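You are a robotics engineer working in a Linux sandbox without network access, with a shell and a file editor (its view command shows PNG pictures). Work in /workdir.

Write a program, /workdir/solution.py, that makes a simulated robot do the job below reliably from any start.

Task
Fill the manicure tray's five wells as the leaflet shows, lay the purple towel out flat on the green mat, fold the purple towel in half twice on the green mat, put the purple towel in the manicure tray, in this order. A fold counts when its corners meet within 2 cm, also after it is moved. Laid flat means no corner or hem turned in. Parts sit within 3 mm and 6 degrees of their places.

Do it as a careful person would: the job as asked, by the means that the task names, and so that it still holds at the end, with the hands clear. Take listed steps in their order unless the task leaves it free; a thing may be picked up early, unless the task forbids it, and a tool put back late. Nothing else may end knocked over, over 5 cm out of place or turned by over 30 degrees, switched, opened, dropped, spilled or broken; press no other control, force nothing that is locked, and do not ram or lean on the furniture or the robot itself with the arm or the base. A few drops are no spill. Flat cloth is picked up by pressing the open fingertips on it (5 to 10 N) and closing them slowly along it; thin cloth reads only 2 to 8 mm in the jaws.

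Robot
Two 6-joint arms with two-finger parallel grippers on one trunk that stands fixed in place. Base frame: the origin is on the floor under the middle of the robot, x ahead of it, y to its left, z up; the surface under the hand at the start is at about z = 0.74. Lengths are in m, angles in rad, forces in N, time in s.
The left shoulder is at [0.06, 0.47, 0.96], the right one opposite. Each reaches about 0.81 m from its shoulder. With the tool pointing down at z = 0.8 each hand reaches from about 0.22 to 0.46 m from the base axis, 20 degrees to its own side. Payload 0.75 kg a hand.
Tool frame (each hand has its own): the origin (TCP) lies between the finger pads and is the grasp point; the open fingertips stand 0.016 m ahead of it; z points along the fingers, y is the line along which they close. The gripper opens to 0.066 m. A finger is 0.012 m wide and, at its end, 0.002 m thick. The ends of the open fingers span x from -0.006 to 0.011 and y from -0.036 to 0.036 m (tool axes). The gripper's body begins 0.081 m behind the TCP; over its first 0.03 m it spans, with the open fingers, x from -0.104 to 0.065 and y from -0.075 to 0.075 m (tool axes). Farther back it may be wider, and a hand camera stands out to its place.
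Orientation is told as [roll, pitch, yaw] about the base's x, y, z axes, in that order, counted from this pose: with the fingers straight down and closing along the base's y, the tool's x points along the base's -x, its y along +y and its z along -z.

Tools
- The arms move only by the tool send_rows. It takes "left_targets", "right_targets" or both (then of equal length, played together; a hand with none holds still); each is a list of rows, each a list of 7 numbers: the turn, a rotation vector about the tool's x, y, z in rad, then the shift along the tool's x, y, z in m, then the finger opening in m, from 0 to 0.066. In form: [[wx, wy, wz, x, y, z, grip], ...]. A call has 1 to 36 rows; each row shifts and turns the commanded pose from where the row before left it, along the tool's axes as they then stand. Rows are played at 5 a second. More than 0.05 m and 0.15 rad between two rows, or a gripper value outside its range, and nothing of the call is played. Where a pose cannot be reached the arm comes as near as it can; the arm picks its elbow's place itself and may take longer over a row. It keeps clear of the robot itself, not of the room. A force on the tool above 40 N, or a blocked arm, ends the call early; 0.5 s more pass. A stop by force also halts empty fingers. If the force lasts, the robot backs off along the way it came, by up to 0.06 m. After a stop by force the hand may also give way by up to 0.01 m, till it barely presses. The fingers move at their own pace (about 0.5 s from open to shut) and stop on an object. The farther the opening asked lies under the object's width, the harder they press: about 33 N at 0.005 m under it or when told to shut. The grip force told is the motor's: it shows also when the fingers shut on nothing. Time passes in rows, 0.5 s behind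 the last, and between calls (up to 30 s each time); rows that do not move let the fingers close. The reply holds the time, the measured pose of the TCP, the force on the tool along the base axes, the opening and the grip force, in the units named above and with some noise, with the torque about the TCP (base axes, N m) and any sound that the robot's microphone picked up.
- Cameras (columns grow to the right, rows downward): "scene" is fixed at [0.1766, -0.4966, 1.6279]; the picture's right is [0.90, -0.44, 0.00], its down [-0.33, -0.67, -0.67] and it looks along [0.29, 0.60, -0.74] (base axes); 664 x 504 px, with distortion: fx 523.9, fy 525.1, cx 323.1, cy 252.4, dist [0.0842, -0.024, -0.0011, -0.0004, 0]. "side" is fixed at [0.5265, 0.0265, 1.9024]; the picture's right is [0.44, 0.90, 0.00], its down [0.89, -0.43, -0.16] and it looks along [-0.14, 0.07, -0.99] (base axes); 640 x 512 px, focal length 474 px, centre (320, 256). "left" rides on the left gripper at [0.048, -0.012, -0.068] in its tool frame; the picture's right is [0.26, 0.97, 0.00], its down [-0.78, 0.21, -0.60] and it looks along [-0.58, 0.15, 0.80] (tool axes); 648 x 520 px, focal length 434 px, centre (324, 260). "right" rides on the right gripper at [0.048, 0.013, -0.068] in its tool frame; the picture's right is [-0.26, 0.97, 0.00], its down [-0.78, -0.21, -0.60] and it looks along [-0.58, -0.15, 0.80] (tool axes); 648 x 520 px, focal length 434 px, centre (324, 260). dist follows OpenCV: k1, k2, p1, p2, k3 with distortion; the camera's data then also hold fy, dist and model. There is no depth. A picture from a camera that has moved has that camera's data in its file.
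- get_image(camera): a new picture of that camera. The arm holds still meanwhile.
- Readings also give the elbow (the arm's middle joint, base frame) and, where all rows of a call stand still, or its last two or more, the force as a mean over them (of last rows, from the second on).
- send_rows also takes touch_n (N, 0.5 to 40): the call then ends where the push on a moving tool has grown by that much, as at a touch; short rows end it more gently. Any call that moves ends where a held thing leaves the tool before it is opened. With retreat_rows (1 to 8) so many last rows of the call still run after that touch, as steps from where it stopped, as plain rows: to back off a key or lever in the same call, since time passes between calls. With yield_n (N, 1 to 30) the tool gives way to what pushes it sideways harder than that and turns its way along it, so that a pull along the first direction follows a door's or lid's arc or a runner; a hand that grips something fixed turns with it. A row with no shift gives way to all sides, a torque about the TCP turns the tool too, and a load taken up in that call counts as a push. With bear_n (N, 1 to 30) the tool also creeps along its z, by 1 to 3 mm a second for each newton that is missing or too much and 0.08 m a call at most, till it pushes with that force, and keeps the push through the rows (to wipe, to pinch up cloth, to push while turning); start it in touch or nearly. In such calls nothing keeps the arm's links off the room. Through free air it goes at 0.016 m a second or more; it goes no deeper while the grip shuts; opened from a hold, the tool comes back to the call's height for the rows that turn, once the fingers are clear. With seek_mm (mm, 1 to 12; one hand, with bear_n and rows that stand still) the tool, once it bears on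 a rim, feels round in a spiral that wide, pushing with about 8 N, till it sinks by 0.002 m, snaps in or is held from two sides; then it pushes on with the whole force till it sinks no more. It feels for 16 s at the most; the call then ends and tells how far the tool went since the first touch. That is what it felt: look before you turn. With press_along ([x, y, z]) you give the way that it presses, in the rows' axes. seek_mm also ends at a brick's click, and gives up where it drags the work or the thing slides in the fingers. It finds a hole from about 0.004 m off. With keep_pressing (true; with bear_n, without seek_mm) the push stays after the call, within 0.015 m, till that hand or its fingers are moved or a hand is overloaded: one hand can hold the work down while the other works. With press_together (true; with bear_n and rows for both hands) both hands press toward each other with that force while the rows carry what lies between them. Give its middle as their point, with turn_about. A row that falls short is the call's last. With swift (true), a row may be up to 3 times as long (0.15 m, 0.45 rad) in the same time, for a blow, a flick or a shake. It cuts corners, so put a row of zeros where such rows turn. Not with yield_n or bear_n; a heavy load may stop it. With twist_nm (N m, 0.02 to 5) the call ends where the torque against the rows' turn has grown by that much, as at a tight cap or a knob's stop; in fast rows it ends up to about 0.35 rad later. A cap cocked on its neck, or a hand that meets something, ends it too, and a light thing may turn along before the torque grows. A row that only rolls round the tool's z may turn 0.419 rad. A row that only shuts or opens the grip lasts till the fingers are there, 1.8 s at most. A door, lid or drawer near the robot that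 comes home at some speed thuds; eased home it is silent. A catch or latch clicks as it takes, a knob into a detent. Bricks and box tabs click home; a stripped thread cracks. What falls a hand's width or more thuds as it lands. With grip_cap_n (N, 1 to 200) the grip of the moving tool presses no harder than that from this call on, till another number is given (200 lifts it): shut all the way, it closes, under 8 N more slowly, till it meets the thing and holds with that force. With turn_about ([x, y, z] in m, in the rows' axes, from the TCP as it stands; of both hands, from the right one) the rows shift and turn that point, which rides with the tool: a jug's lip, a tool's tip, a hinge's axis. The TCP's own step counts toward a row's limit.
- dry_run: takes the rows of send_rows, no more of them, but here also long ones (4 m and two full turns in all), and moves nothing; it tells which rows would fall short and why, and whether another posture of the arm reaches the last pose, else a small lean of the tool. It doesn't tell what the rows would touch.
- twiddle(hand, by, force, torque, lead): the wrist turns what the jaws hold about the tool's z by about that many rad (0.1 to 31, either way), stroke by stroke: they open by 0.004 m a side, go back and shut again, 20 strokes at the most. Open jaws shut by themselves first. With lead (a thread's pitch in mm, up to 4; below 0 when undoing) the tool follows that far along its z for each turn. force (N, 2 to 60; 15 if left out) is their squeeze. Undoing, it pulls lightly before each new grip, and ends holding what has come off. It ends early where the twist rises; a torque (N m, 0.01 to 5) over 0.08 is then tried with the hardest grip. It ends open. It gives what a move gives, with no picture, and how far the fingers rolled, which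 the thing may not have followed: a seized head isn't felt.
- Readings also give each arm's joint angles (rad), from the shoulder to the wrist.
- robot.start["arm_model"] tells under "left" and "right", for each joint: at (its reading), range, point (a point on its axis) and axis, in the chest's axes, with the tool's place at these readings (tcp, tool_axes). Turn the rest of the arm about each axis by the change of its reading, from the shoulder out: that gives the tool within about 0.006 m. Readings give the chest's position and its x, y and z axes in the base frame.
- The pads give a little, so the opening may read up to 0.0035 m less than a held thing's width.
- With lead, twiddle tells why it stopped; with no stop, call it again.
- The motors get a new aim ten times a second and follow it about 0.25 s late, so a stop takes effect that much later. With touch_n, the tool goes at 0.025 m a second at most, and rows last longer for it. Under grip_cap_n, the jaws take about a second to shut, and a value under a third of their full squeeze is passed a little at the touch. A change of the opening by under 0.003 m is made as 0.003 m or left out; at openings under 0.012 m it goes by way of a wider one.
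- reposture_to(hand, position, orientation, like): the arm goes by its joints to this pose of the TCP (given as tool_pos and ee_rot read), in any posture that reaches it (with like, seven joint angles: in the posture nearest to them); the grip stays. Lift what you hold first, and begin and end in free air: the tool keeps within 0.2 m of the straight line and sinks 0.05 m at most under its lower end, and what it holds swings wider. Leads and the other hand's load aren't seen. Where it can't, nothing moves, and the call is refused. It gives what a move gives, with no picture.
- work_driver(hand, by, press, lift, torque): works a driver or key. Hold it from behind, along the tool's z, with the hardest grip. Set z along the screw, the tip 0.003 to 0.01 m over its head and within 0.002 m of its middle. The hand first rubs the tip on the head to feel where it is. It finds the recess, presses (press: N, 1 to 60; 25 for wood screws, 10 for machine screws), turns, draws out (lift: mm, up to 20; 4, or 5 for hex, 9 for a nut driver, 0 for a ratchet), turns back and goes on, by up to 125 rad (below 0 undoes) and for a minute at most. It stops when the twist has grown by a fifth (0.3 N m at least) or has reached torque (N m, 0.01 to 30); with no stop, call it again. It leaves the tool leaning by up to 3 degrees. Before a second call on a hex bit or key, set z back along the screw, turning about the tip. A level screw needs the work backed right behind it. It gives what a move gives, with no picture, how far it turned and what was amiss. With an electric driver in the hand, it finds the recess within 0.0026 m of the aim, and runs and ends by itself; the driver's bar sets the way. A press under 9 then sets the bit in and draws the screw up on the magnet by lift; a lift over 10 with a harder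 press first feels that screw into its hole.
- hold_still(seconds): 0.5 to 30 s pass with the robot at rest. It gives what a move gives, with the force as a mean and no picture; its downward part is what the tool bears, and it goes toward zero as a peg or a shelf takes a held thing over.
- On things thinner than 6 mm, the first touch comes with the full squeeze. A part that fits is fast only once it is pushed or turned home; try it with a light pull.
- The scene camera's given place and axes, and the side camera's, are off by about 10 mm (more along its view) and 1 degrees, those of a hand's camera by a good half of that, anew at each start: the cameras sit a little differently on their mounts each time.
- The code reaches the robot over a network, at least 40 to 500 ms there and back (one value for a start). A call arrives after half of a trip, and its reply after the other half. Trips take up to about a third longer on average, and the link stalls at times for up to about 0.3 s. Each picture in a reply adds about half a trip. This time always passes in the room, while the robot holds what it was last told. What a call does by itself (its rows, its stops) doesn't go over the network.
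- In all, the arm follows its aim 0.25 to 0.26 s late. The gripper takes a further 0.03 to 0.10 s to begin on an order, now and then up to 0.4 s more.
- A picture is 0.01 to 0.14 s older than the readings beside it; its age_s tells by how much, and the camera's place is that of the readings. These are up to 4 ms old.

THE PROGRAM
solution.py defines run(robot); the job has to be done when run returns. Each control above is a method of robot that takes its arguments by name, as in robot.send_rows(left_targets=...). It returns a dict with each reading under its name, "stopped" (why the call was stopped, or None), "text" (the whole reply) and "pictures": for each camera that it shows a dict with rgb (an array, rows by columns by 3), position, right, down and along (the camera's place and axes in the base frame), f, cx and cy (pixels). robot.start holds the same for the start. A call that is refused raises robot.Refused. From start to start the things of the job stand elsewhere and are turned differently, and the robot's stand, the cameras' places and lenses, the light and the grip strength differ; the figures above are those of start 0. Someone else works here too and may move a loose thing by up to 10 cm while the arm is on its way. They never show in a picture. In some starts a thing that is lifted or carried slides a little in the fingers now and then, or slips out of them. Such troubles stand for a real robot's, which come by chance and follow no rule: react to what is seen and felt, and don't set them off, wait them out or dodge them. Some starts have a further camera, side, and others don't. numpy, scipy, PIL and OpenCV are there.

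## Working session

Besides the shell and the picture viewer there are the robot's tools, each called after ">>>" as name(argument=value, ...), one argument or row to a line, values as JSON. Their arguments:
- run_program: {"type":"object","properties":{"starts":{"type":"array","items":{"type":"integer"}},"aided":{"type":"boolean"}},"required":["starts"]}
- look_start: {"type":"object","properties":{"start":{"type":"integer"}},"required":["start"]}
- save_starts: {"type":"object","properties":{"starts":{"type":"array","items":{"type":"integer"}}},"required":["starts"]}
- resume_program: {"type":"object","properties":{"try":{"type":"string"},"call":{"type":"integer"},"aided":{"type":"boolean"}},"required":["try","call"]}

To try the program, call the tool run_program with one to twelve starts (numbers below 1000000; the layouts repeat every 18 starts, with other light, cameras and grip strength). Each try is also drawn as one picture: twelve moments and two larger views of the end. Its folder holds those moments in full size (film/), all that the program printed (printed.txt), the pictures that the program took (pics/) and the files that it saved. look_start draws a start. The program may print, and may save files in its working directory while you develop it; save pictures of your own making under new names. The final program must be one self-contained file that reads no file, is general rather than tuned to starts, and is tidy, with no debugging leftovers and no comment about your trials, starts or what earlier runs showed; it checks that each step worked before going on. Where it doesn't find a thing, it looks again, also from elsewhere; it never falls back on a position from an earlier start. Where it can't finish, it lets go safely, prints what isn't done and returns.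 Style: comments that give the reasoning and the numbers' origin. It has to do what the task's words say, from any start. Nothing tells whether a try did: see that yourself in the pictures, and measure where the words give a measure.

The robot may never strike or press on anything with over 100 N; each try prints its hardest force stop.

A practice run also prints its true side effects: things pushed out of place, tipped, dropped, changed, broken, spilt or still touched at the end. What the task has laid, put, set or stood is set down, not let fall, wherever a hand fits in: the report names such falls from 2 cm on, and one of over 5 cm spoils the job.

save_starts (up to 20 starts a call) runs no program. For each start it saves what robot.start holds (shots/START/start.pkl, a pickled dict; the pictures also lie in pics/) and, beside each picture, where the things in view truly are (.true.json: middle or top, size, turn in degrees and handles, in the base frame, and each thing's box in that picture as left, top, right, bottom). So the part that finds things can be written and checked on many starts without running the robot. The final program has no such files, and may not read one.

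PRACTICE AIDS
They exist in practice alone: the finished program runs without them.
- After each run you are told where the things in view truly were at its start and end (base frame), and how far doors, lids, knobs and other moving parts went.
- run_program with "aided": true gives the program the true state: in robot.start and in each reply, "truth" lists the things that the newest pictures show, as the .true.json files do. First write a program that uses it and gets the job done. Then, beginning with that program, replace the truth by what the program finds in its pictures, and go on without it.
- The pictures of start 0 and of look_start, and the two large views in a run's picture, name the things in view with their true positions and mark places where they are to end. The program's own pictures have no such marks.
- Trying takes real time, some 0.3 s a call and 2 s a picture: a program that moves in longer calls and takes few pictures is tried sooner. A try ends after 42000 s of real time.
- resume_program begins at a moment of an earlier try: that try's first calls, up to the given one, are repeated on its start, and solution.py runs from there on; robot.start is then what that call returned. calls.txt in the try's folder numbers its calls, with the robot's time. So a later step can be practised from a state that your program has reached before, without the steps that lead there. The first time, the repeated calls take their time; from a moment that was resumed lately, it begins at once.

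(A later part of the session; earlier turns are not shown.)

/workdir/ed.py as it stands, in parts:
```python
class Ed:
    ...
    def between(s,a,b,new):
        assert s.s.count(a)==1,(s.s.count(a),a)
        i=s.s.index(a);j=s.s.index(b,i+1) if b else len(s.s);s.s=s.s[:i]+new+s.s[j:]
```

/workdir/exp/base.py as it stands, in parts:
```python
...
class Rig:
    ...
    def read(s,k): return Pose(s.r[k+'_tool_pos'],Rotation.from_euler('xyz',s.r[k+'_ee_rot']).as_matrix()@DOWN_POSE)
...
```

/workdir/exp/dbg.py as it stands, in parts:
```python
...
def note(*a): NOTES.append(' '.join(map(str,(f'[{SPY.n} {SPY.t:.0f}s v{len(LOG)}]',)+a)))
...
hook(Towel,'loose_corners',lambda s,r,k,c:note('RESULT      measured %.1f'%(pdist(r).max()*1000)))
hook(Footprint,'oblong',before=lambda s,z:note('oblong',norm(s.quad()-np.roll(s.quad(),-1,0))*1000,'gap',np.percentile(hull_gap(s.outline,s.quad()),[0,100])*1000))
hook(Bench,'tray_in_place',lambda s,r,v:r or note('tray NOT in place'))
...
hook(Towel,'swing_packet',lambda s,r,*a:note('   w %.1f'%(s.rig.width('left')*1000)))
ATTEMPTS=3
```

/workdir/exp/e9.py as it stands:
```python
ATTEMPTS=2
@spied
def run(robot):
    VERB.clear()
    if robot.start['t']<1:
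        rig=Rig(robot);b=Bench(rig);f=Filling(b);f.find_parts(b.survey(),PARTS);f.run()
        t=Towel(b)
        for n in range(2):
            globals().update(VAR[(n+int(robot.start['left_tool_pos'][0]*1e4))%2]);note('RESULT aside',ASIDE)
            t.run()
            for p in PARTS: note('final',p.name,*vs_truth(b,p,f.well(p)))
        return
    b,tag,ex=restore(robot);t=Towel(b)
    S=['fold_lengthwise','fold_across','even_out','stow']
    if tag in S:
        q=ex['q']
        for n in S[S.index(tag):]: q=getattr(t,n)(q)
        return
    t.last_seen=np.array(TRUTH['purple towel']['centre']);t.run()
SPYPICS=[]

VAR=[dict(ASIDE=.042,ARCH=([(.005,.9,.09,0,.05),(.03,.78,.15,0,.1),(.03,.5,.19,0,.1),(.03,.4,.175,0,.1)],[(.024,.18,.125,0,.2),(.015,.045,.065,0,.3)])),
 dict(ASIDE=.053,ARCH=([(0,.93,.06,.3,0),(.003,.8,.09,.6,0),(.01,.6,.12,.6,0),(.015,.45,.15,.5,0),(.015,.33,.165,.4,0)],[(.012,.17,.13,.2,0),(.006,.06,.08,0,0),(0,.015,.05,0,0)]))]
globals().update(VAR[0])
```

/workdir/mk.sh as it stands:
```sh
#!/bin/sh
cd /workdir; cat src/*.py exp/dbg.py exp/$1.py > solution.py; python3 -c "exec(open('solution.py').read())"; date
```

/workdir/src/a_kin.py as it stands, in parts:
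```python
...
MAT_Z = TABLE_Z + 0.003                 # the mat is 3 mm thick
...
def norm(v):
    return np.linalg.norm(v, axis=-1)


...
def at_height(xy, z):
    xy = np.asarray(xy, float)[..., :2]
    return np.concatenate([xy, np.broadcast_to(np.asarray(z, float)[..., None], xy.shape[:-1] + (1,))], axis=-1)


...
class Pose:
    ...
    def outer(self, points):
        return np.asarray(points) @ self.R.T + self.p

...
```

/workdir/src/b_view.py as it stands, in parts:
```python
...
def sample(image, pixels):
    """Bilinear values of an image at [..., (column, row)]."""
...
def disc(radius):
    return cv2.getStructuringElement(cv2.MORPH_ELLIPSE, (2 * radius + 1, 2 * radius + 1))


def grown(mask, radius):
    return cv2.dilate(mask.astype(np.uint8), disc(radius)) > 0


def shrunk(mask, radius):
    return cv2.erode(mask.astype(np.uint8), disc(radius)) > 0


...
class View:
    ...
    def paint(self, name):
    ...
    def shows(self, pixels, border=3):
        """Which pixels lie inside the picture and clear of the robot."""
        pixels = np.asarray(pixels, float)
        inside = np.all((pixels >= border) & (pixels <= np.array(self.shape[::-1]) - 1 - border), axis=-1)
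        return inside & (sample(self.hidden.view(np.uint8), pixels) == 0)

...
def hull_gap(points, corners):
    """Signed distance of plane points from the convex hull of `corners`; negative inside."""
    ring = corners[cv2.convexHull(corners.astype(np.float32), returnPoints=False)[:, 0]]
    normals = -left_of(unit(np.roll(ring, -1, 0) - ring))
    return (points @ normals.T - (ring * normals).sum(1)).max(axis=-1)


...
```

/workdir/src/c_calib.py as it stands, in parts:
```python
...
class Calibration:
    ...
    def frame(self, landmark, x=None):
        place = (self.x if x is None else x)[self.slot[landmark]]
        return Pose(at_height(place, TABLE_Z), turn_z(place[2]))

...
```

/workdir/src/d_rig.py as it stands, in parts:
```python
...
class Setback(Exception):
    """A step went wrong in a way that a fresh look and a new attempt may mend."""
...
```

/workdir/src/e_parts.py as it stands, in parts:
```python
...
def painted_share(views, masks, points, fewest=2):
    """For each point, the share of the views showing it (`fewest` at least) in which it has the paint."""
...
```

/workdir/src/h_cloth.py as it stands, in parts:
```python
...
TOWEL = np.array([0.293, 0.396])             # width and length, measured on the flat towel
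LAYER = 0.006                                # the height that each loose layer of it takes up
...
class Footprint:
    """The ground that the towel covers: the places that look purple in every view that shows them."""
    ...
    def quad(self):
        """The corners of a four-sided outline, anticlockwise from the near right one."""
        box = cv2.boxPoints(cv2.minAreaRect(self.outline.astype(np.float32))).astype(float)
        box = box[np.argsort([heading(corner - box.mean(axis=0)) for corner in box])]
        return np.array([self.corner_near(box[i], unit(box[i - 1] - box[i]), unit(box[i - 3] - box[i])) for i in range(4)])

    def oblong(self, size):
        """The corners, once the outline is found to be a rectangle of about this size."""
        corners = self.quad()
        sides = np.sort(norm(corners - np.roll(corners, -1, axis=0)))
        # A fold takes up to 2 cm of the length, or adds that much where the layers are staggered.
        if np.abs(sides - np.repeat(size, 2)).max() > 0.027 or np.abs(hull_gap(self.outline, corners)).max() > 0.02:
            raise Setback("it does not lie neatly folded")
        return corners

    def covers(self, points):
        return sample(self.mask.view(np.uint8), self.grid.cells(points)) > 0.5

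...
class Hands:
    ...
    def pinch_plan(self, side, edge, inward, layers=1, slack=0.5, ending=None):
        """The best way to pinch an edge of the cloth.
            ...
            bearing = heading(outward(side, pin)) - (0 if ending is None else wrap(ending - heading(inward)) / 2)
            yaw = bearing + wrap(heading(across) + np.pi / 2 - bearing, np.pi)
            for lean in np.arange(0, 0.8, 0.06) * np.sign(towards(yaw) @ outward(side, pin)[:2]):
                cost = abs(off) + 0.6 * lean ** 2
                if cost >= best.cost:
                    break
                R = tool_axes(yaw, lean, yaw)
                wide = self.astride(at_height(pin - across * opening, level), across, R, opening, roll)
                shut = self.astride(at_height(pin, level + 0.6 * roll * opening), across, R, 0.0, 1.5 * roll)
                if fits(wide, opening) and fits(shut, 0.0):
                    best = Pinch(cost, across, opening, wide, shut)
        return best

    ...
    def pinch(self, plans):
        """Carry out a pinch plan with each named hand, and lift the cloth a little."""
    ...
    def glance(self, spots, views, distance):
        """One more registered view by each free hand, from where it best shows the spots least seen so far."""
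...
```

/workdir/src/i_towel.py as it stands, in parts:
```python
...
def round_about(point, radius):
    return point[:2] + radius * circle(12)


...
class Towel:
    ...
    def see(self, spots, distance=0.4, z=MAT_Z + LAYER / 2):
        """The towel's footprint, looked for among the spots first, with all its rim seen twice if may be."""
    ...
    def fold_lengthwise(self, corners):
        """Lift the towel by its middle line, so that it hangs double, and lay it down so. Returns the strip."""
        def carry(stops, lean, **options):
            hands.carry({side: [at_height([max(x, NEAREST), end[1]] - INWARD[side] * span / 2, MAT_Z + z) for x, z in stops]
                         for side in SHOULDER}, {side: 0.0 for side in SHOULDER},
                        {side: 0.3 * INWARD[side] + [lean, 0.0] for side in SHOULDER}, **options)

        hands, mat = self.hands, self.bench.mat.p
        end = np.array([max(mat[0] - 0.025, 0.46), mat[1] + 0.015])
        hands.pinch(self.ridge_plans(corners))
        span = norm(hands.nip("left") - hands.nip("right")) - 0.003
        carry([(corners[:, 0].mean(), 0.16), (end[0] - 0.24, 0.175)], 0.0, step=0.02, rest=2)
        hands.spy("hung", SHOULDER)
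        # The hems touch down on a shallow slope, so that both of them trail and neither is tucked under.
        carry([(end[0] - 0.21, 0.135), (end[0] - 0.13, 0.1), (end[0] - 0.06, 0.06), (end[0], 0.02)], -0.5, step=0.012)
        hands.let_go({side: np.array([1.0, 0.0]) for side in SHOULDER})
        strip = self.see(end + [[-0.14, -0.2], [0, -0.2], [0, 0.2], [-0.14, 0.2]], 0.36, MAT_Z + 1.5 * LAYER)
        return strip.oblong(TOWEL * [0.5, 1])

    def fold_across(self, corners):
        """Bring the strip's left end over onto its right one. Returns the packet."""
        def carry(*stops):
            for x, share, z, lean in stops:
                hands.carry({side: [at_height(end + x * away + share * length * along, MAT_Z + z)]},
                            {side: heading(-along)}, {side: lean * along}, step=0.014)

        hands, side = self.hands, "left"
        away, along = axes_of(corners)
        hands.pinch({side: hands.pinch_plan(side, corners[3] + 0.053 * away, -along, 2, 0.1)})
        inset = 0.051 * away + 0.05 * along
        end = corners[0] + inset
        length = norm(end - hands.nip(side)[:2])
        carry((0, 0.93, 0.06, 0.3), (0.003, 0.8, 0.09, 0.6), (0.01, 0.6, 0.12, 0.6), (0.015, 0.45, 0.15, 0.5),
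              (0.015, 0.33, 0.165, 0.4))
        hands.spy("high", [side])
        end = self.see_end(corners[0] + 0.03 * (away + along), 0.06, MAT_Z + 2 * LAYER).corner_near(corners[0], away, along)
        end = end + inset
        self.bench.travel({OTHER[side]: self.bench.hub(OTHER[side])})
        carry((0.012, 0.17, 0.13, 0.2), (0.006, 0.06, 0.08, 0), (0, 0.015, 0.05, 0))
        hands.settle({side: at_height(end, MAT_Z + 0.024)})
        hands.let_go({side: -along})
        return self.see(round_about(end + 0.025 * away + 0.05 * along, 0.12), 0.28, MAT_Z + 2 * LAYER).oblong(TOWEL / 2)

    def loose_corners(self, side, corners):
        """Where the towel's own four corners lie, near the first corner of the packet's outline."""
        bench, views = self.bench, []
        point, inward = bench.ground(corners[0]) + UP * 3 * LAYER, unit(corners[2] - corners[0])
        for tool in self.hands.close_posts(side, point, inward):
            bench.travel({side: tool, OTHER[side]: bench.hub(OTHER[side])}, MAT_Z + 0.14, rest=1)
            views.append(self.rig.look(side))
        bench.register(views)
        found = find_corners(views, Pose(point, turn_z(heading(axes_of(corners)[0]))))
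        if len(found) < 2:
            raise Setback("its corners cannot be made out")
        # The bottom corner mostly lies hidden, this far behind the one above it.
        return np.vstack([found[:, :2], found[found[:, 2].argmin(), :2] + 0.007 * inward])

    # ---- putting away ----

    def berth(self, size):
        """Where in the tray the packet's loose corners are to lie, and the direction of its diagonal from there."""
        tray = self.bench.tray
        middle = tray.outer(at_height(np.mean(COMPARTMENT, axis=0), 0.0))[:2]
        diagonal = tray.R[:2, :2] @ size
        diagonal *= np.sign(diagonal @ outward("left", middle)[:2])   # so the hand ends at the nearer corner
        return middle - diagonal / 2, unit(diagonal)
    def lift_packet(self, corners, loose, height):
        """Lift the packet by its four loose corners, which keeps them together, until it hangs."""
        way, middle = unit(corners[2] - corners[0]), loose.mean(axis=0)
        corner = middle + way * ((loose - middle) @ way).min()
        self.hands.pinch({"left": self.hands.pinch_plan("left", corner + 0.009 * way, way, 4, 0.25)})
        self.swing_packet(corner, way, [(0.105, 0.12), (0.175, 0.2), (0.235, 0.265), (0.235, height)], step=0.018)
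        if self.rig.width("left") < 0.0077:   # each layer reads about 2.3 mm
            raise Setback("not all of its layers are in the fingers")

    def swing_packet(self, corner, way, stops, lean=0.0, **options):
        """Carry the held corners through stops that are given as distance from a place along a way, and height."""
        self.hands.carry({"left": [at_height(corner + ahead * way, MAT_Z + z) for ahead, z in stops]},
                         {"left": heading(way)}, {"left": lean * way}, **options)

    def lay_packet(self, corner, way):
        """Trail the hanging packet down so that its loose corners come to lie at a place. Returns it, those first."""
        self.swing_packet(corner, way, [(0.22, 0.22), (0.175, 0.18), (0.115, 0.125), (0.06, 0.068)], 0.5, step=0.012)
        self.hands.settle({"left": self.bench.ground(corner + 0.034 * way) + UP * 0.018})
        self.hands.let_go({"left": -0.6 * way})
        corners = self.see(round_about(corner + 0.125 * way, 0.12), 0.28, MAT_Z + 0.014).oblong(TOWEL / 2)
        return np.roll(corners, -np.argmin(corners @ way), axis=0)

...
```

```bash
cd /workdir && X="test(hide=2,f=0,k=6);test(hide=2,f=0,k=8);test(hide=2,f=0,k=8,b=.46);test(hide=2,f=0,k=8,b=.46,R=5);test(hide=2,f=0,k=6,ray=.003);test(hide=2,f=0,k=7,TH=.26);test(2.5,hide=2,f=0,k=7)" python3 - < exp/w6.py
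```

```text
{'hide': 2, 'f': 0, 'k': 6} 67 [-7.7 -4.1 -1.3  0.2  3.1  5.5 47.1] FA 1 FR 3 of 25 n [ 0  0  4 35 16 10  1  1]
{'hide': 2, 'f': 0, 'k': 8} 67 [-7.7 -4.1 -1.3  0.2  2.9  5.  47.1] FA 1 FR 3 of 25 n [ 0  0  4 34 15 12  2]
{'hide': 2, 'f': 0, 'k': 8, 'b': 0.46} 67 [-7.7 -3.9 -1.2  0.2  2.9  5.5 47.1] FA 1 FR 3 of 25 n [ 0  0  4 35 15 10  2  1]
{'hide': 2, 'f': 0, 'k': 8, 'b': 0.46, 'R': 5} 67 [-7.7 -4.2 -1.3  0.2  2.9  5.2 47.2] FA 0 FR 3 of 25 n [ 0  0  5 34 17  8  2  1]
{'hide': 2, 'f': 0, 'k': 6, 'ray': 0.003} 67 [-7.7 -4.1 -1.3  0.   2.4  5.5 47.1] FA 1 FR 2 of 25 n [ 0  0  4 41 12  9  1]
{'hide': 2, 'f': 0, 'k': 7, 'TH': 0.26} 67 [-7.7 -3.9 -1.2  0.1  2.9  5.5 47.1] FA 1 FR 2 of 25 n [ 0  0  5 36 17  9]
3 043_start18 145 true 19 meas 24 | 7,2,-15 -3,3,-8 4,-4,0 15,9,7 | -3,2,-10,75 4,-5,-1,57 15,8,4,54 20,10,-1,27
8 043_start19 147 true 19 meas 16 | 17,5,-14 0,1,4 5,-10,12 5,6,17 | 0,1,2,75 5,-9,8,70 5,6,14,52
18 043_start24 153 true 17 meas 14 | -2,13,-15 -2,8,-10 10,1,-5 7,12,7 | -2,7,-10,70 10,1,-7,63 8,12,2,50 6,11,11,30 4,10,5,23
44 043_start33 156 true 11 meas 7 | 5,6,-14 0,3,-9 2,0,1 5,11,8 | 0,2,-7,73 4,8,10,32
49 044_start27 11 true 28 meas 31 | 6,1,-15 0,7,-12 16,3,-1 21,25,6 | -1,6,-11,82 7,2,-16,69 21,26,7,49 17,2,-2,38 22,27,1,27
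56 054_start20 154 true 37 meas 84 | -24,24,-15 -28,27,-7 -3,0,-4 -7,34,9 | -3,1,-7,74 -24,24,-17,65 -29,27,-10,49 -7,34,5,45 55,25,-5,28
61 054_start20 219 true 18 meas 22 | 4,15,-15 -4,16,-10 7,1,2 6,18,7 | -3,17,-14,65 8,2,-2,55 6,18,4,48
67 054_start23 161 true 27 meas 19 | 19,23,-15 0,12,-15 10,-2,-8 2,14,8 | 10,-2,-10,80 0,11,-16,70 2,14,4,27
68 054_start23 167 true 27 meas 20 | 24,20,-14 3,12,-14 12,-2,-5 -2,13,6 | 3,11,-13,71 11,-2,-7,70 -2,13,4,38
74 054_start26 179 true 25 meas 31 | -1,24,-10 2,19,-5 8,1,0 5,13,8 | 8,1,-4,73 0,26,-14,50 2,20,-11,45 4,12,11,30
75 054_start26 184 true 25 meas 31 | 2,24,-13 2,15,-7 6,0,3 6,13,8 | 6,-1,-1,72 3,14,-9,50 5,11,7,39 4,24,-16,32
79 054_start26 240 true 25 meas 28 | 8,14,-15 21,2,-13 -1,13,-8 13,9,7 | 21,0,-13,77 -2,13,-11,64 13,8,10,42
89 054_start30 195 true 34 meas 37 | 1,11,-13 2,5,0 28,-7,6 10,17,6 | 10,18,4,61 29,-7,2,60 1,5,-3,58 7,20,-6,48 28,-6,8,32
92 054_start31 152 true 18 meas 16 | 14,9,-15 7,6,-10 -3,2,-7 2,19,8 | -2,3,-7,77 2,18,7,38
99 054_start31 223 true 37 meas 34 | -1,13,-14 -1,9,-9 31,-7,1 10,15,4 | -1,7,-6,74 30,-7,-1,47 10,13,8,34
120 065_start32 173 true 12 meas 17 | 0,10,-14 -4,10,-9 5,1,-5 7,13,10 | -4,10,-10,76 4,-1,-4,66 6,13,11,42
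123 065_start34 194 true 22 meas 25 | 1,19,-11 -3,21,-5 3,0,-4 9,17,12 | 4,1,-7,74 10,17,8,51 -4,21,-7,46 2,20,-15,24
125 065_start34 254 true 24 meas 27 | 2,12,-14 -3,11,-7 2,4,0 12,25,18 | 2,4,-3,69 -2,12,-9,59 17,26,-1,38 12,25,15,30
126 065_start34 259 true 21 meas 15 | 2,24,-14 5,3,-13 -3,15,-11 10,12,12 | 4,2,-10,78 -2,16,-10,49 9,12,11,32
127 065_start34 269 true 24 meas 30 | -2,24,-15 0,14,-13 7,1,-12 6,12,8 | 7,0,-11,74 0,14,-13,61 -2,24,-14,29 5,12,6,27 16,18,-11,25
{'hide': 2, 'f': 0, 'k': 7} 67 [-7.7 -3.9 -1.2  0.2  3.1  5.5 47.1] FA 1 FR 3 of 25 n [ 0  0  4 34 16 11  2]
```

```bash
cd /workdir && python3 - <<'EOF'
from ed import Ed
with Ed('h_cloth.py') as r:
    r('''    on_cloth = grown(sample(view.paint("purple").view(np.uint8), pixels) > 0.5, 4) & shrunk(view.shows(pixels), 4)
    return np.reshape(starts, (2, -1, *size)).max(axis=1).min(axis=0).clip(0) * on_cloth
''','''    cloth = ndimage.gaussian_filter(sample(view.paint("purple").view(np.uint8), pixels), 1.0) > 0.5
    cloth, shown = ndimage.binary_fill_holes(cloth), view.shows(pixels)
    wedges = np.reshape(starts, (2, -1, *size)).max(axis=1).min(axis=0).clip(0) * (grown(cloth, 4) & shrunk(shown, 4))
    # A corner that barely peeps out has no hems to speak of, but it leaves less than half of a small disc purple.
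    share = cv2.filter2D(cloth.astype(np.float32), -1, disc(6) / disc(6).sum())
    tips = 7 * (0.48 - share) * (cloth & shrunk(shown, 8) & (share > 0.15))
    return np.maximum(wedges, ndimage.maximum_filter(tips, 3))
''')
    r.between('''    scores = [0.4, 0.6] @ np.sort(scores, axis=0)[:2]''','''    return frame.outer(np.reshape(found, (-1, 3)))''','''    scores, found = np.array(scores), []
    while True:
        joint = [0.4, 0.6] @ np.sort(scores, axis=0)[:2]   # a corner must show in all views, or plainly in all but one
        if joint.max() < 0.24:                             # wrinkles, and hems that only seem to cross, stay below this
            break
        found.append(places[joint.argmax()])
        offsets = places - found[-1]
        scores[:, norm(offsets * [1, 1, 0.8]) < 0.005] = 0
        for ray, score in zip(found[-1] - eyes, scores):
            aside = (offsets - ray * offsets[:, 2:] / ray[2])[:, :2]
            # What lies on the same ray is accounted for now, and what lies under this layer cannot be seen.
            score[(norm(aside) < 0.003) | ((aside.min(axis=1) > -0.001) & (offsets[:, 2] < -LAYER))] = 0
''')
EOF
sed -n 50,85p src/h_cloth.py; cat ed.py
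```

```text
        ahead, behind = (np.min([np.roll(edges, -cell, axis=1) for cell in cells], axis=0)
                         for cells in ((2, 7, 12, 17), (-6, -10)))
        starts.append(cv2.warpAffine(ahead - behind, turned, size, flags=cv2.WARP_INVERSE_MAP | cv2.INTER_LINEAR))
    cloth = ndimage.gaussian_filter(sample(view.paint("purple").view(np.uint8), pixels), 1.0) > 0.5
    cloth, shown = ndimage.binary_fill_holes(cloth), view.shows(pixels)
    wedges = np.reshape(starts, (2, -1, *size)).max(axis=1).min(axis=0).clip(0) * (grown(cloth, 4) & shrunk(shown, 4))
    # A corner that barely peeps out has no hems to speak of, but it leaves less than half of a small disc purple.
    share = cv2.filter2D(cloth.astype(np.float32), -1, disc(6) / disc(6).sum())
    tips = 7 * (0.48 - share) * (cloth & shrunk(shown, 8) & (share > 0.15))
    return np.maximum(wedges, ndimage.maximum_filter(tips, 3))


def find_corners(views, frame):
    """The corners of stacked layers near a frame's origin, whose hems run about along its x and y axes."""
    grid = Grid((-0.04, -0.04), (0.07, 0.07), 0.0005)
    heights = np.arange(MAT_Z + 0.001 - frame.p[2], 0.022, 0.0015)
    places = np.vstack([at_height(grid.xy[4:-30:2, 4:-30:2].reshape(-1, 2), z) for z in heights])
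    eyes, scores = [frame.inner(view.pose.p) for view in views], []
    for view, eye in zip(views, eyes):
        wedges = ndimage.gaussian_filter(wedge_scores(view, frame.outer(at_height(grid.xy, 0.0))), 1.0)
        scores.append(sample(wedges, grid.cells(eye + (places - eye) * eye[2] / (eye[2] - places[:, 2:]))))
    scores, found = np.array(scores), []
    while True:
        joint = [0.4, 0.6] @ np.sort(scores, axis=0)[:2]   # a corner must show in all views, or plainly in all but one
        if joint.max() < 0.24:                             # wrinkles, and hems that only seem to cross, stay below this
            break
        found.append(places[joint.argmax()])
        offsets = places - found[-1]
        scores[:, norm(offsets * [1, 1, 0.8]) < 0.005] = 0
        for ray, score in zip(found[-1] - eyes, scores):
            aside = (offsets - ray * offsets[:, 2:] / ray[2])[:, :2]
            # What lies on the same ray is accounted for now, and what lies under this layer cannot be seen.
            score[(norm(aside) < 0.003) | ((aside.min(axis=1) > -0.001) & (offsets[:, 2] < -LAYER))] = 0
    return frame.outer(np.reshape(found, (-1, 3)))


class Ed:
    def __init__(s,f): s.f='/workdir/src/'+f; s.s=open(s.f).read()
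    def __enter__(s): return s
    def __exit__(s,t,*a):
        if t is None: open(s.f,'w').write(s.s)
    def __call__(s,a,b):
        assert s.s.count(a)==1,(s.s.count(a),a)
        s.s=s.s.replace(a,b)
    def between(s,a,b,new):
        assert s.s.count(a)==1,(s.s.count(a),a)
        i=s.s.index(a);j=s.s.index(b,i+1) if b else len(s.s);s.s=s.s[:i]+new+s.s[j:]
```

```bash
cd /workdir && python3 - <<'EOF'
from ed import Ed
with Ed('h_cloth.py') as r:
    r.between('''    def oblong(self, size):''','''    def covers(''','''    def oblong(self, size, play):
        """The corners, once the outline is found to be a rectangle of this size with no more than `play` sticking out."""
        corners = self.quad()
        excess = np.sort(norm(corners - np.roll(corners, -1, axis=0))) - np.repeat(size, 2)
        # The bend of a fold may take up nearly 3 cm of a side.
        if excess.min() < -0.028 or max(excess.max(), np.abs(hull_gap(self.outline, corners)).max()) > play:
            raise Setback("it does not lie neatly folded")
        return corners

''')
    r('''level + 0.6 * roll * opening), across''','''level + min(0.6 * roll * opening, 0.003)), across''')
with Ed('i_towel.py') as r:
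    r('''strip.oblong(TOWEL * [0.5, 1])''','''strip.oblong(TOWEL * [0.5, 1], 0.025)   # the pinches leave bulges in the fold''')
    r('''        return self.see(round_about(end + 0.025 * away + 0.05 * along, 0.12), 0.28, MAT_Z + 2 * LAYER).oblong(TOWEL / 2)
''','''        return self.see_packet(end + 0.025 * away + 0.05 * along)

    def see_packet(self, middle):
        """The corners of the twice folded towel's outline. A layer that has slipped away shows in it."""
        return self.see(round_about(middle, 0.12), 0.28, MAT_Z + 2 * LAYER).oblong(TOWEL / 2, 0.012)
''')
    r('''self.see(round_about(corner + 0.125 * way, 0.12), 0.28, MAT_Z + 0.014).oblong(TOWEL / 2)''','''self.see_packet(corner + 0.125 * way)''')
    r('''0.051 * away + 0.05 * along''','''0.052 * away + 0.054 * along''')
    r.between('''        if len(found) < 2:''','''    # ---- putting away''','''        if len(found) < 3:
            raise Setback("its corners cannot be made out")
        # The bottom corner mostly lies hidden this far behind the next, which may be either of the two that look lowest.
        return np.vstack([found[:, :2], found[np.argsort(found[:, 2])[:2], :2] + 0.007 * inward])

''')
    r.between('''        self.hands.pinch({"left": self.hands.pinch_plan("left", corner + 0.009''','''    def swing_packet''','''        self.hands.pinch({"left": self.hands.pinch_plan("left", corner + 0.01 * way, way, 4, 0.25)})
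        self.swing_packet(corner, way, [(0.105, 0.12)], step=0.018)
        # Half way up, a layer that was missed still lies where it was. One that drops out later takes 1 to 2 mm with it.
        width, bared = self.rig.width("left"), corner + 0.035 * way
        if Footprint(self.hands.glance(round_about(bared + 0.02 * way, 0.06), [], 0.28)).covers(bared):
            raise Setback("its bottom layer was left behind")
        self.swing_packet(corner, way, [(0.175, 0.2), (0.235, 0.265), (0.235, height)], step=0.018)
        if self.rig.width("left") < width - 0.001:
            raise Setback("one of its layers has slipped out of the fingers")

''')
s=open('exp/dbg.py').read().replace("before=lambda s,z:note('oblong'","before=lambda s,z,p:note('oblong'").replace("ATTEMPTS=3","ATTEMPTS=4")
open('exp/dbg.py','w').write(s)
EOF
grep -n "def painted_share" -A14 src/*.py; sed -n '/def apart/,/^$/p' src/f_bench.py; sed -n '/def travel/,/^$/p' src/f_bench.py; ./mk.sh e15
```

```text
src/e_parts.py:172:def painted_share(views, masks, points, fewest=2):
src/e_parts.py-173-    """For each point, the share of the views showing it (`fewest` at least) in which it has the paint."""
src/e_parts.py-174-    votes = seen = 0
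src/e_parts.py-175-    for view, mask in zip(views, masks):
src/e_parts.py-176-        pixels = view.project(points)
src/e_parts.py-177-        shown = view.shows(pixels)
src/e_parts.py-178-        votes, seen = votes + shown * sample(mask.view(np.uint8), pixels), seen + shown
src/e_parts.py-179-    return votes / np.maximum(seen, fewest)
src/e_parts.py-180-
src/e_parts.py-181-
src/e_parts.py-182-def best_views(views, point, count):
src/e_parts.py-183-    """The nearest views that show a point."""
src/e_parts.py-184-    showing = [view for view in views if view.shows(view.project([point]), 15)[0]]
src/e_parts.py-185-    return sorted(showing, key=lambda view: view.pixel_size(point))[:count]
src/e_parts.py-186-
    def apart(self, side, tool, other=None):
        """The gap between this arm at a pose and the other one, where it is or at `other`."""
        other = other or self.rig.aim[OTHER[side]]
        clouds = [np.vstack([arm_points(arm, pose), pose.outer(jaw_points(OPEN))])[::2]
                  for arm, pose in ((side, tool), (OTHER[side], other))]
        return float(cdist(*clouds).min())

    def travel(self, goals, height=TRAVEL_Z, step=0.035, **options):
        routes = {}
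        for side, goal in goals.items():
            if side in self.rig.adrift:
                self.rig.move(side, self.route(side, goal, height)[0])
                self.rig.refresh_command(side)
            self.rig.trim[side][:] = 0
            routes[side] = self.route(side, goal, height)
        count = max(len(route) for route in routes.values())
        routes = {side: route + route[-1:] * (count - len(route)) for side, route in routes.items()}
        if len(routes) == 2 and min(self.apart("left", *pair) for pair in zip(routes["left"], routes["right"])) < 0.05:
            first = max(SHOULDER, key=lambda side: MIRROR[side] * self.rig.aim[side].p[1])   # it is in the other's way
            self.rig.follow({first: routes.pop(first)}, step, **options)
        self.rig.follow(routes, step, **options)

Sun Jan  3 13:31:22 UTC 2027
```

```bash
cd /workdir && python3 - <<'EOF'
from ed import Ed
with Ed('i_towel.py') as r:
    r.between('''        width, bared = self.rig''','''        self.swing_packet(corner, way, [(0.175, 0.2)''','''        width, bared = self.rig.width("left"), at_height(round_about(corner + 0.04 * way, 0.008), MAT_Z + LAYER)
        for view in self.hands.glance(round_about(corner + 0.04 * way, 0.05), [], 0.28):
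            if painted_share([view], [view.paint("purple")], bared, 1).mean() > 0.5:
                raise Setback("its bottom layer was left behind")
''')
EOF
./mk.sh e15; cat exp/mock.py | head -60
```

```text
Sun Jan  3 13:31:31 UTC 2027
from dev import *
import time,sys,traceback
exec(lib());ATTEMPTS=1
np.set_printoptions(precision=3,suppress=True,linewidth=200)
class Fake:
    class Refused(Exception): pass
    def __init__(s,st):
        s.start=st;s.r={k:v for k,v in st.items() if k!='pictures'};s.p={k:read_pose(st,k) for k in SHOULDER};s.t=0;s.worst={};s.tag=''
    def send_rows(s,**kw):
        n=0;T={k:kw[k+'_targets'] for k in SHOULDER if k+'_targets' in kw};n=len(next(iter(T.values())))
        tag='/'.join(f.name for f in traceback.extract_stack()[1:-3])[-45:]
        for i in range(n):
            for k in T:
                r=np.array(T[k][i]);assert norm(r[:3])<=.15 and norm(r[3:6])<=.05 and 0<=r[6]<=.066,r
                q0=joints_for(k,s.p[k]);s.p[k]=s.p[k]@Pose(r[3:6],turn(r[:3]));s.r[k+'_width']=max(r[6],.008)
                q=joints_for(k,s.p[k])
                for nm,val,lim in(('room',B.room(k,s.p[k],r[6],['tray'],True),.004),('jump',-abs(q-q0).max(),-.7),('reach',reachable(k,s.p[k],-.004,RESERVE+.01)*1.,.5),('apart',B.apart(k,s.p[k],s.p[OTHER[k]]),.04)):
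                    if val<lim: s.worst[nm,k,tag]=min(s.worst.get((nm,k,tag),9),round(float(val),3))
                s.r[k+'_joint angles']=np.insert(q,2,0);s.r[k+'_tool_pos']=s.p[k].p;s.r[k+'_ee_rot']=Rotation.from_matrix(s.p[k].R@DOWN_POSE).as_euler('xyz')
        s.t+=n/5+.6;s.r['stopped']=None;return dict(s.r)
    def get_image(s,camera): return s.start
def shape(P):
    f=Footprint.__new__(Footprint);f.views=[];f.z=MAT_Z;f.grid=Grid(*WORK_AREA,.002);m=np.zeros(f.grid.shape,np.uint8)
    cv2.fillPoly(m,[f.grid.cells(np.array(P)).round().astype(np.int32)],1);f.mask=m>0;f.area=m.sum()*4e-6;f.middle=f.grid.xy[f.mask].mean(0);f.outline=f.grid.points(outlines(f.mask,1.)[0][0]);return f
def box(x0,x1,y0,y1): return shape([[x0,y0],[x1,y0],[x1,y1],[x0,y1]])
Bench.register=Bench.tray_in_place=lambda s,v:True
MM=[]
def find_corners(v,f): return np.array([f.p,f.p+[MM.pop(0),0,.01]])
Footprint.covers0=Footprint.covers;Footprint.covers=lambda s,p:s.covers0(p) if np.ndim(p)>1 else False
_cp=Hands.close_posts
def cp(s,k,p,w):
    r=_cp(s,k,p,w);R=[(t@s.rig.cal.mount[k]).p-p for t in r]
    if os.environ.get('V')=='2' and p[1]>.35:print(p,w,[[(s.bench.viewpoint(k,p,heading(w)+o,d,0) is not None)*1 for d in (.17,.2,.24,.3)] for o in np.arange(-1.6,1.7,.4)],s.bench.gap(p[None],['tray'],False))
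    if os.environ.get('V'):print('   posts',k,*['az%d el%d d%d;'%(np.degrees(wrap(heading(-x)-heading(w))),np.degrees(np.arcsin(unit(x)[2])),norm(x)*1000) for x in R])
    return r
Hands.close_posts=cp
if 'ARCH' in globals():
    exec('VAR='+open('exp/e9.py').read().split('VAR=')[1]);globals().update(VAR[int(os.environ.get('A',0))])
for st_i in map(int,os.environ['S'].split()):
    st,seen=load(st_i);rb=Fake(st);rig=Rig(rb);B=Bench(rig);t0=time.time()
    mx,my=seen['green matT']['top'][:2];tr=seen['manicure tray']
    rig.cal.put('mat',np.array([mx,my,0]));rig.cal.put('tray',np.r_[tr['centre'][:2],np.radians(tr['yaw'])])
    B.places={p:B.tray@p.well for p in PARTS}
    T=Towel(B);T.last_seen=np.array(seen['purple towel']['centre']);far=min(mx+.146,.685);y=my-.01;e=my-.185;x1=max(mx-.025,.46);sg=(-1)**st_i
    W=np.array([[.06,.24],[-.15,.05],[-.11,.01],[-.17,-.07],[.06,-.22]])*[1,sg]+[mx,.04]
    Footprint.hem_share=lambda s,a,b:float(min(norm(a-W[3]),norm(b-W[3]))<.02 or s.area>.1)
    c=B.tray.outer([[x,yy,0] for x,yy in((-.105,-.1),(.043,-.1),(.043,.1),(-.105,.1))])[:,:2]
    Q=[shape(np.array(seen['purple towel']['corners'])[:,:2]),shape(W),box(far-.26,far,y-.198,y+.198),box(far-.293,far,y-.198,y+.198),box(x1-.137,x1+.01,my-.19,my+.213),box(x1-.137,x1+.01,e,e+.2),box(x1-.127,x1+.02,e+.03,e+.23),shape(c)]
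    x=T.open_ground[0]
    Q2=[shape([[x,.03*g],[x-.08,-.07*g],[x,-.25*g],[x+.08,-.07*g]]) for g in(1,-1)]+[box(x1-.137,x1+.01,e,e+.2)]*4
    def see(spots,d=.4,z=0): T.hands.glance(np.array(spots),[],d);return Q.pop(0)
    def see_end(p,r,z=0): T.hands.glance(round_about(p,r),[],.28);return Q2.pop(0)
    T.see=see;T.see_end=see_end;L=[.36,.47];h0=T.hang
    def hang(k):
        try:h0(k)
        except Setback as ex: assert 'hang' in str(ex),ex
        return L.pop(0)
    T.hang=hang;MM[:]=[.02,.01,.01]
    try: T.stow(*T.even_out(T.fold_across(T.fold_lengthwise(T.lay_flat()))))
    except Exception: print(traceback.format_exc()[-700:])
```

>>> run_program(
  starts=[36,37,38,39,40,41,42],
  aided=true,
)

```text
start 36: the program ran to its end; ended at 1922 s after 1035 calls; force stops 0; side effects: none; picture: runs/066_start36/film.png
truly, at the start (base frame, m): manicure tray middle [0.509, 0.556, 0.751], turned 1.0 degrees; red polish bottle middle [0.284, 0.594, 0.775], turned -90.0 degrees; remover bottle middle [0.324, 0.476, 0.789], turned 83.0 degrees; cuticle cream jar middle [0.293, 0.659, 0.76], turned -99.0 degrees; pink polish bottle middle [0.36, -0.203, 0.775], turned -47.0 degrees; nail buffer block middle [0.399, -0.117, 0.785], turned -106.0 degrees; purple towel middle [0.526, -0.167, 0.762], its own corners [[0.409, -0.086, 0.764], [0.471, -0.21, 0.743], [0.602, -0.267, 0.743], [0.54, -0.022, 0.747]], 29% lying open; green mat top [0.461, 0.17, 0.743], turned 90.0 degrees; manicure tray top [0.478, 0.555, 0.746], turned 91.0 degrees
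truly, at the end (base frame, m): manicure tray middle [0.508, 0.557, 0.751], turned 1.0 degrees; red polish bottle middle [0.612, 0.503, 0.783], turned -86.0 degrees; remover bottle middle [0.609, 0.659, 0.797], turned -90.0 degrees; cuticle cream jar middle [0.611, 0.556, 0.768], turned -127.0 degrees; pink polish bottle middle [0.613, 0.455, 0.783], turned -90.0 degrees; nail buffer block middle [0.61, 0.609, 0.793], turned 91.0 degrees; purple towel middle [0.393, 0.087, 0.756], its own corners [[0.342, 0.007, 0.771], [0.332, -0.011, 0.746], [0.327, -0.014, 0.751], [0.323, -0.02, 0.761]], 26% lying open; green mat top [0.461, 0.17, 0.743], turned 90.0 degrees; manicure tray top [0.476, 0.556, 0.746], turned 91.0 degrees; purple round bead middle [0.406, -0.49, 0.753], turned -90.0 degrees; white round bead middle [0.456, -0.44, 0.753], turned -90.0 degrees; black round bead middle [0.456, -0.49, 0.753], turned -90.0 degrees; gold flat bead middle [0.506, -0.44, 0.75], turned -90.0 degrees; red round bead middle [0.506, -0.49, 0.753], turned -90.0 degrees; charm pin middle [0.476, -0.59, 0.813], turned -90.0 degrees
[1035 1922s v264] end real 4926 cpu 166 MB 387

start 37: the program ran to its end; ended at 1257 s after 759 calls; force stops 0; side effects: none; picture: runs/066_start37/film.png
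truly, at the start (base frame, m): manicure tray middle [0.589, 0.523, 0.751], turned -87.0 degrees; red polish bottle middle [0.311, 0.205, 0.775], turned -32.0 degrees; remover bottle middle [0.377, 0.581, 0.789], turned -172.0 degrees; cuticle cream jar middle [0.407, 0.425, 0.76], turned -20.0 degrees; pink polish bottle middle [0.452, -0.171, 0.775], turned -108.0 degrees; nail buffer block middle [0.334, -0.275, 0.785], turned -67.0 degrees; purple towel middle [0.592, -0.272, 0.762], its own corners [[0.569, -0.169, 0.743], [0.538, -0.306, 0.743], [0.638, -0.395, 0.743], [0.665, -0.134, 0.743]], 29% lying open; green mat top [0.511, 0.12, 0.743], turned 90.0 degrees; manicure tray top [0.587, 0.554, 0.746], turned 3.0 degrees
truly, at the end (base frame, m): manicure tray middle [0.559, 0.521, 0.751], turned -94.0 degrees; red polish bottle middle [0.496, 0.422, 0.783], turned 176.0 degrees; remover bottle middle [0.652, 0.412, 0.797], turned 177.0 degrees; cuticle cream jar middle [0.55, 0.419, 0.768], turned -38.0 degrees; pink polish bottle middle [0.45, 0.425, 0.783], turned 175.0 degrees; nail buffer block middle [0.602, 0.416, 0.793], turned -94.0 degrees; purple towel middle [0.592, -0.272, 0.762], its own corners [[0.569, -0.169, 0.743], [0.538, -0.306, 0.743], [0.638, -0.395, 0.743], [0.665, -0.134, 0.743]], 29% lying open; green mat top [0.511, 0.12, 0.743], turned 90.0 degrees; manicure tray top [0.561, 0.552, 0.746], turned -4.0 degrees; white round bead middle [0.506, -0.49, 0.753], turned -90.0 degrees; purple round bead middle [0.456, -0.54, 0.753], turned -90.0 degrees; black round bead middle [0.506, -0.54, 0.753], turned -90.0 degrees; red round bead middle [0.556, -0.54, 0.753], turned -90.0 degrees; charm pin middle [0.526, -0.64, 0.813], turned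 -90.0 degrees
[759 1257s v260] end real 1238 cpu 163 MB 373

start 38: the program ran to its end; ended at 1914 s after 961 calls; force stops 0; side effects: none; picture: runs/066_start38/film.png
truly, at the start (base frame, m): manicure tray middle [0.6, 0.459, 0.751], turned 2.0 degrees; red polish bottle middle [0.36, 0.207, 0.775], turned -31.0 degrees; remover bottle middle [0.385, 0.361, 0.789], turned 8.0 degrees; cuticle cream jar middle [0.405, 0.465, 0.76], turned -149.0 degrees; pink polish bottle middle [0.385, -0.377, 0.775], turned -110.0 degrees; nail buffer block middle [0.378, -0.27, 0.785], turned 90.0 degrees; purple towel middle [0.584, -0.3, 0.762], its own corners [[0.534, -0.203, 0.743], [0.549, -0.337, 0.742], [0.652, -0.415, 0.743], [0.621, -0.148, 0.747]], 28% lying open; green mat top [0.561, 0.07, 0.743], turned 90.0 degrees; manicure tray top [0.568, 0.458, 0.746], turned 92.0 degrees
truly, at the end (base frame, m): manicure tray middle [0.598, 0.459, 0.751], turned 3.0 degrees; red polish bottle middle [0.704, 0.408, 0.783], turned -88.0 degrees; remover bottle middle [0.697, 0.563, 0.797], turned -88.0 degrees; cuticle cream jar middle [0.702, 0.461, 0.768], turned 80.0 degrees; pink polish bottle middle [0.706, 0.36, 0.783], turned -87.0 degrees; nail buffer block middle [0.699, 0.514, 0.793], turned 2.0 degrees; purple towel middle [0.464, -0.004, 0.756], its own corners [[0.404, -0.111, 0.761], [0.398, -0.104, 0.752], [0.401, -0.108, 0.746], [0.404, -0.076, 0.767]], 27% lying open; green mat top [0.561, 0.07, 0.743], turned 90.0 degrees; manicure tray top [0.567, 0.458, 0.746], turned 93.0 degrees; purple round bead middle [0.506, -0.59, 0.753], turned -90.0 degrees; white round bead middle [0.556, -0.54, 0.753], turned -90.0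 degrees; black round bead middle [0.556, -0.59, 0.753], turned -90.0 degrees; gold flat bead middle [0.606, -0.54, 0.75], turned -90.0 degrees; red round bead middle [0.606, -0.59, 0.753], turned -90.0 degrees
[961 1914s v244] end real 4957 cpu 150 MB 357

start 39: the program ran to its end; ended at 2544 s after 1161 calls; force stops 0; side effects: none; picture: runs/066_start39/film.png
truly, at the start (base frame, m): manicure tray middle [0.649, 0.455, 0.751], turned 0.0 degrees; red polish bottle middle [0.353, 0.238, 0.775], turned -115.0 degrees; remover bottle middle [0.445, 0.559, 0.789], turned 179.0 degrees; cuticle cream jar middle [0.423, 0.407, 0.76], turned 31.0 degrees; pink polish bottle middle [0.432, -0.351, 0.775], turned -171.0 degrees; nail buffer block middle [0.447, -0.217, 0.785], turned -25.0 degrees; purple towel middle [0.671, -0.329, 0.764], its own corners [[0.621, -0.236, 0.743], [0.641, -0.362, 0.742], [0.75, -0.441, 0.743], [0.705, -0.188, 0.743]], 26% lying open; green mat top [0.561, 0.07, 0.743], turned 90.0 degrees; manicure tray top [0.617, 0.455, 0.746], turned 90.0 degrees
truly, at the end (base frame, m): manicure tray middle [0.643, 0.454, 0.751], turned 0.0 degrees; red polish bottle middle [0.747, 0.397, 0.783], turned -91.0 degrees; remover bottle middle [0.747, 0.553, 0.797], turned -91.0 degrees; cuticle cream jar middle [0.747, 0.451, 0.768], turned -45.0 degrees; pink polish bottle middle [0.746, 0.351, 0.783], turned -89.0 degrees; nail buffer block middle [0.747, 0.503, 0.793], turned 90.0 degrees; purple towel middle [0.473, -0.008, 0.756], its own corners [[0.422, -0.113, 0.766], [0.398, -0.105, 0.75], [0.403, -0.111, 0.746], [0.428, -0.088, 0.768]], 27% lying open; green mat top [0.561, 0.07, 0.743], turned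 90.0 degrees; manicure tray top [0.612, 0.454, 0.746], turned 90.0 degrees; white round bead middle [0.556, -0.54, 0.753], turned -90.0 degrees; purple round bead middle [0.506, -0.59, 0.753], turned -90.0 degrees; black round bead middle [0.556, -0.59, 0.753], turned -90.0 degrees; gold flat bead middle [0.606, -0.54, 0.75], turned -90.0 degrees
[1161 2544s v299] end real 6601 cpu 190 MB 394

start 40: the program ran to its end; ended at 1811 s after 924 calls; force stops 0; side effects: none; picture: runs/066_start40/film.png
truly, at the start (base frame, m): manicure tray middle [0.643, 0.522, 0.751], turned 1.0 degrees; red polish bottle middle [0.382, 0.398, 0.775], turned -11.0 degrees; remover bottle middle [0.32, 0.488, 0.789], turned 163.0 degrees; cuticle cream jar middle [0.369, 0.597, 0.76], turned -46.0 degrees; pink polish bottle middle [0.311, -0.007, 0.775], turned -1.0 degrees; nail buffer block middle [0.411, -0.158, 0.785], turned 40.0 degrees; purple towel middle [0.596, -0.217, 0.762], its own corners [[0.514, -0.136, 0.743], [0.57, -0.273, 0.743], [0.688, -0.317, 0.743], [0.594, -0.162, 0.791]], 25% lying open; green mat top [0.511, 0.12, 0.743], turned 90.0 degrees; manicure tray top [0.612, 0.521, 0.746], turned 91.0 degrees
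truly, at the end (base frame, m): manicure tray middle [0.639, 0.522, 0.751], turned 0.0 degrees; red polish bottle middle [0.743, 0.466, 0.783], turned -93.0 degrees; remover bottle middle [0.743, 0.622, 0.797], turned -90.0 degrees; cuticle cream jar middle [0.743, 0.519, 0.768], turned 164.0 degrees; pink polish bottle middle [0.742, 0.418, 0.783], turned -90.0 degrees; nail buffer block middle [0.743, 0.572, 0.793], turned 90.0 degrees; purple towel middle [0.422, 0.047, 0.755], its own corners [[0.362, -0.066, 0.746], [0.37, -0.025, 0.77], [0.367, -0.052, 0.76], [0.358, -0.062, 0.75]], 27% lying open; green mat top [0.511, 0.12, 0.743], turned 90.0 degrees; manicure tray top [0.608, 0.522, 0.746], turned 90.0 degrees; purple round bead middle [0.456, -0.54, 0.753], turned -90.0 degrees; white round bead middle [0.506, -0.49, 0.753], turned -90.0 degrees; black round bead middle [0.506, -0.54, 0.753], turned -90.0 degrees; red round bead middle [0.556, -0.54, 0.753], turned -90.0 degrees; charm pin middle [0.526, -0.64, 0.813], turned -90.0 degrees
[924 1811s v238] end real 4942 cpu 142 MB 344

start 41: the program ran to its end; ended at 2323 s after 1157 calls; force stops 0; side effects: none; picture: runs/066_start41/film.png
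truly, at the start (base frame, m): manicure tray middle [0.559, 0.52, 0.751], turned -3.0 degrees; red polish bottle middle [0.359, 0.629, 0.775], turned 39.0 degrees; remover bottle middle [0.343, 0.471, 0.789], turned -26.0 degrees; cuticle cream jar middle [0.32, 0.401, 0.76], turned 110.0 degrees; pink polish bottle middle [0.371, -0.231, 0.775], turned -52.0 degrees; nail buffer block middle [0.407, -0.166, 0.785], turned -103.0 degrees; purple towel middle [0.572, -0.206, 0.761], its own corners [[0.533, -0.09, 0.76], [0.516, -0.24, 0.743], [0.626, -0.323, 0.743], [0.591, -0.155, 0.783]], 26% lying open; green mat top [0.511, 0.12, 0.743], turned 90.0 degrees; manicure tray top [0.528, 0.521, 0.746], turned 87.0 degrees
truly, at the end (base frame, m): manicure tray middle [0.558, 0.519, 0.751], turned -3.0 degrees; red polish bottle middle [0.658, 0.458, 0.783], turned -93.0 degrees; remover bottle middle [0.666, 0.613, 0.797], turned -93.0 degrees; cuticle cream jar middle [0.661, 0.511, 0.768], turned -13.0 degrees; pink polish bottle middle [0.656, 0.41, 0.783], turned -93.0 degrees; nail buffer block middle [0.663, 0.564, 0.793], turned -91.0 degrees; purple towel middle [0.511, 0.51, 0.757], its own corners [[0.449, 0.421, 0.773], [0.439, 0.421, 0.752], [0.439, 0.413, 0.761], [0.446, 0.41, 0.769]], 26% lying open; green mat top [0.511, 0.12, 0.743], turned 90.0 degrees; manicure tray top [0.526, 0.52, 0.746], turned 87.0 degrees; purple round bead middle [0.456, -0.54, 0.753], turned -90.0 degrees; white round bead middle [0.506, -0.49, 0.753], turned -90.0 degrees; black round bead middle [0.506, -0.54, 0.753], turned -90.0 degrees; gold flat bead middle [0.556, -0.49, 0.75], turned -90.0 degrees; red round bead middle [0.556, -0.54, 0.753], turned -90.0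 degrees; charm pin middle [0.526, -0.64, 0.813], turned -90.0 degrees
[1157 2323s v296] end real 6579 cpu 173 MB 375

start 42: the program ran to its end; ended at 1744 s after 907 calls; force stops 1, the hardest at 40 N; side effects: none; picture: runs/066_start42/film.png
truly, at the start (base frame, m): manicure tray middle [0.542, 0.47, 0.751], turned -5.0 degrees; red polish bottle middle [0.256, 0.12, 0.775], turned -103.0 degrees; remover bottle middle [0.283, 0.452, 0.789], turned 62.0 degrees; cuticle cream jar middle [0.312, 0.575, 0.76], turned 128.0 degrees; pink polish bottle middle [0.38, -0.341, 0.775], turned -55.0 degrees; nail buffer block middle [0.339, -0.241, 0.785], turned 118.0 degrees; purple towel middle [0.555, -0.341, 0.762], its own corners [[0.488, -0.229, 0.743], [0.509, -0.387, 0.743], [0.622, -0.448, 0.743], [0.633, -0.204, 0.743]], 29% lying open; green mat top [0.461, 0.07, 0.743], turned 90.0 degrees; manicure tray top [0.51, 0.473, 0.746], turned 85.0 degrees; manicure tray leaflet middle [0.791, 0.057, 0.873], turned -99.0 degrees
truly, at the end (base frame, m): manicure tray middle [0.543, 0.469, 0.751], turned -5.0 degrees; red polish bottle middle [0.641, 0.404, 0.783], turned -93.0 degrees; remover bottle middle [0.655, 0.56, 0.797], turned -97.0 degrees; cuticle cream jar middle [0.646, 0.457, 0.768], turned 48.0 degrees; pink polish bottle middle [0.636, 0.357, 0.783], turned -95.0 degrees; nail buffer block middle [0.65, 0.51, 0.793], turned 85.0 degrees; purple towel middle [0.386, -0.008, 0.755], its own corners [[0.325, -0.09, 0.767], [0.327, -0.103, 0.747], [0.312, -0.105, 0.747], [0.31, -0.106, 0.755]], 26% lying open; green mat top [0.461, 0.07, 0.743], turned 90.0 degrees; manicure tray top [0.511, 0.472, 0.746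], turned 85.0 degrees; white round bead middle [0.456, -0.54, 0.753], turned -90.0 degrees; purple round bead middle [0.406, -0.59, 0.753], turned -90.0 degrees; gold flat bead middle [0.506, -0.54, 0.75], turned -90.0 degrees; black round bead middle [0.456, -0.59, 0.753], turned -90.0 degrees; red round bead middle [0.506, -0.59, 0.753], turned -90.0 degrees; charm pin middle [0.476, -0.69, 0.813], turned -90.0 degrees
[907 1744s v229] end real 4466 cpu 143 MB 340
```

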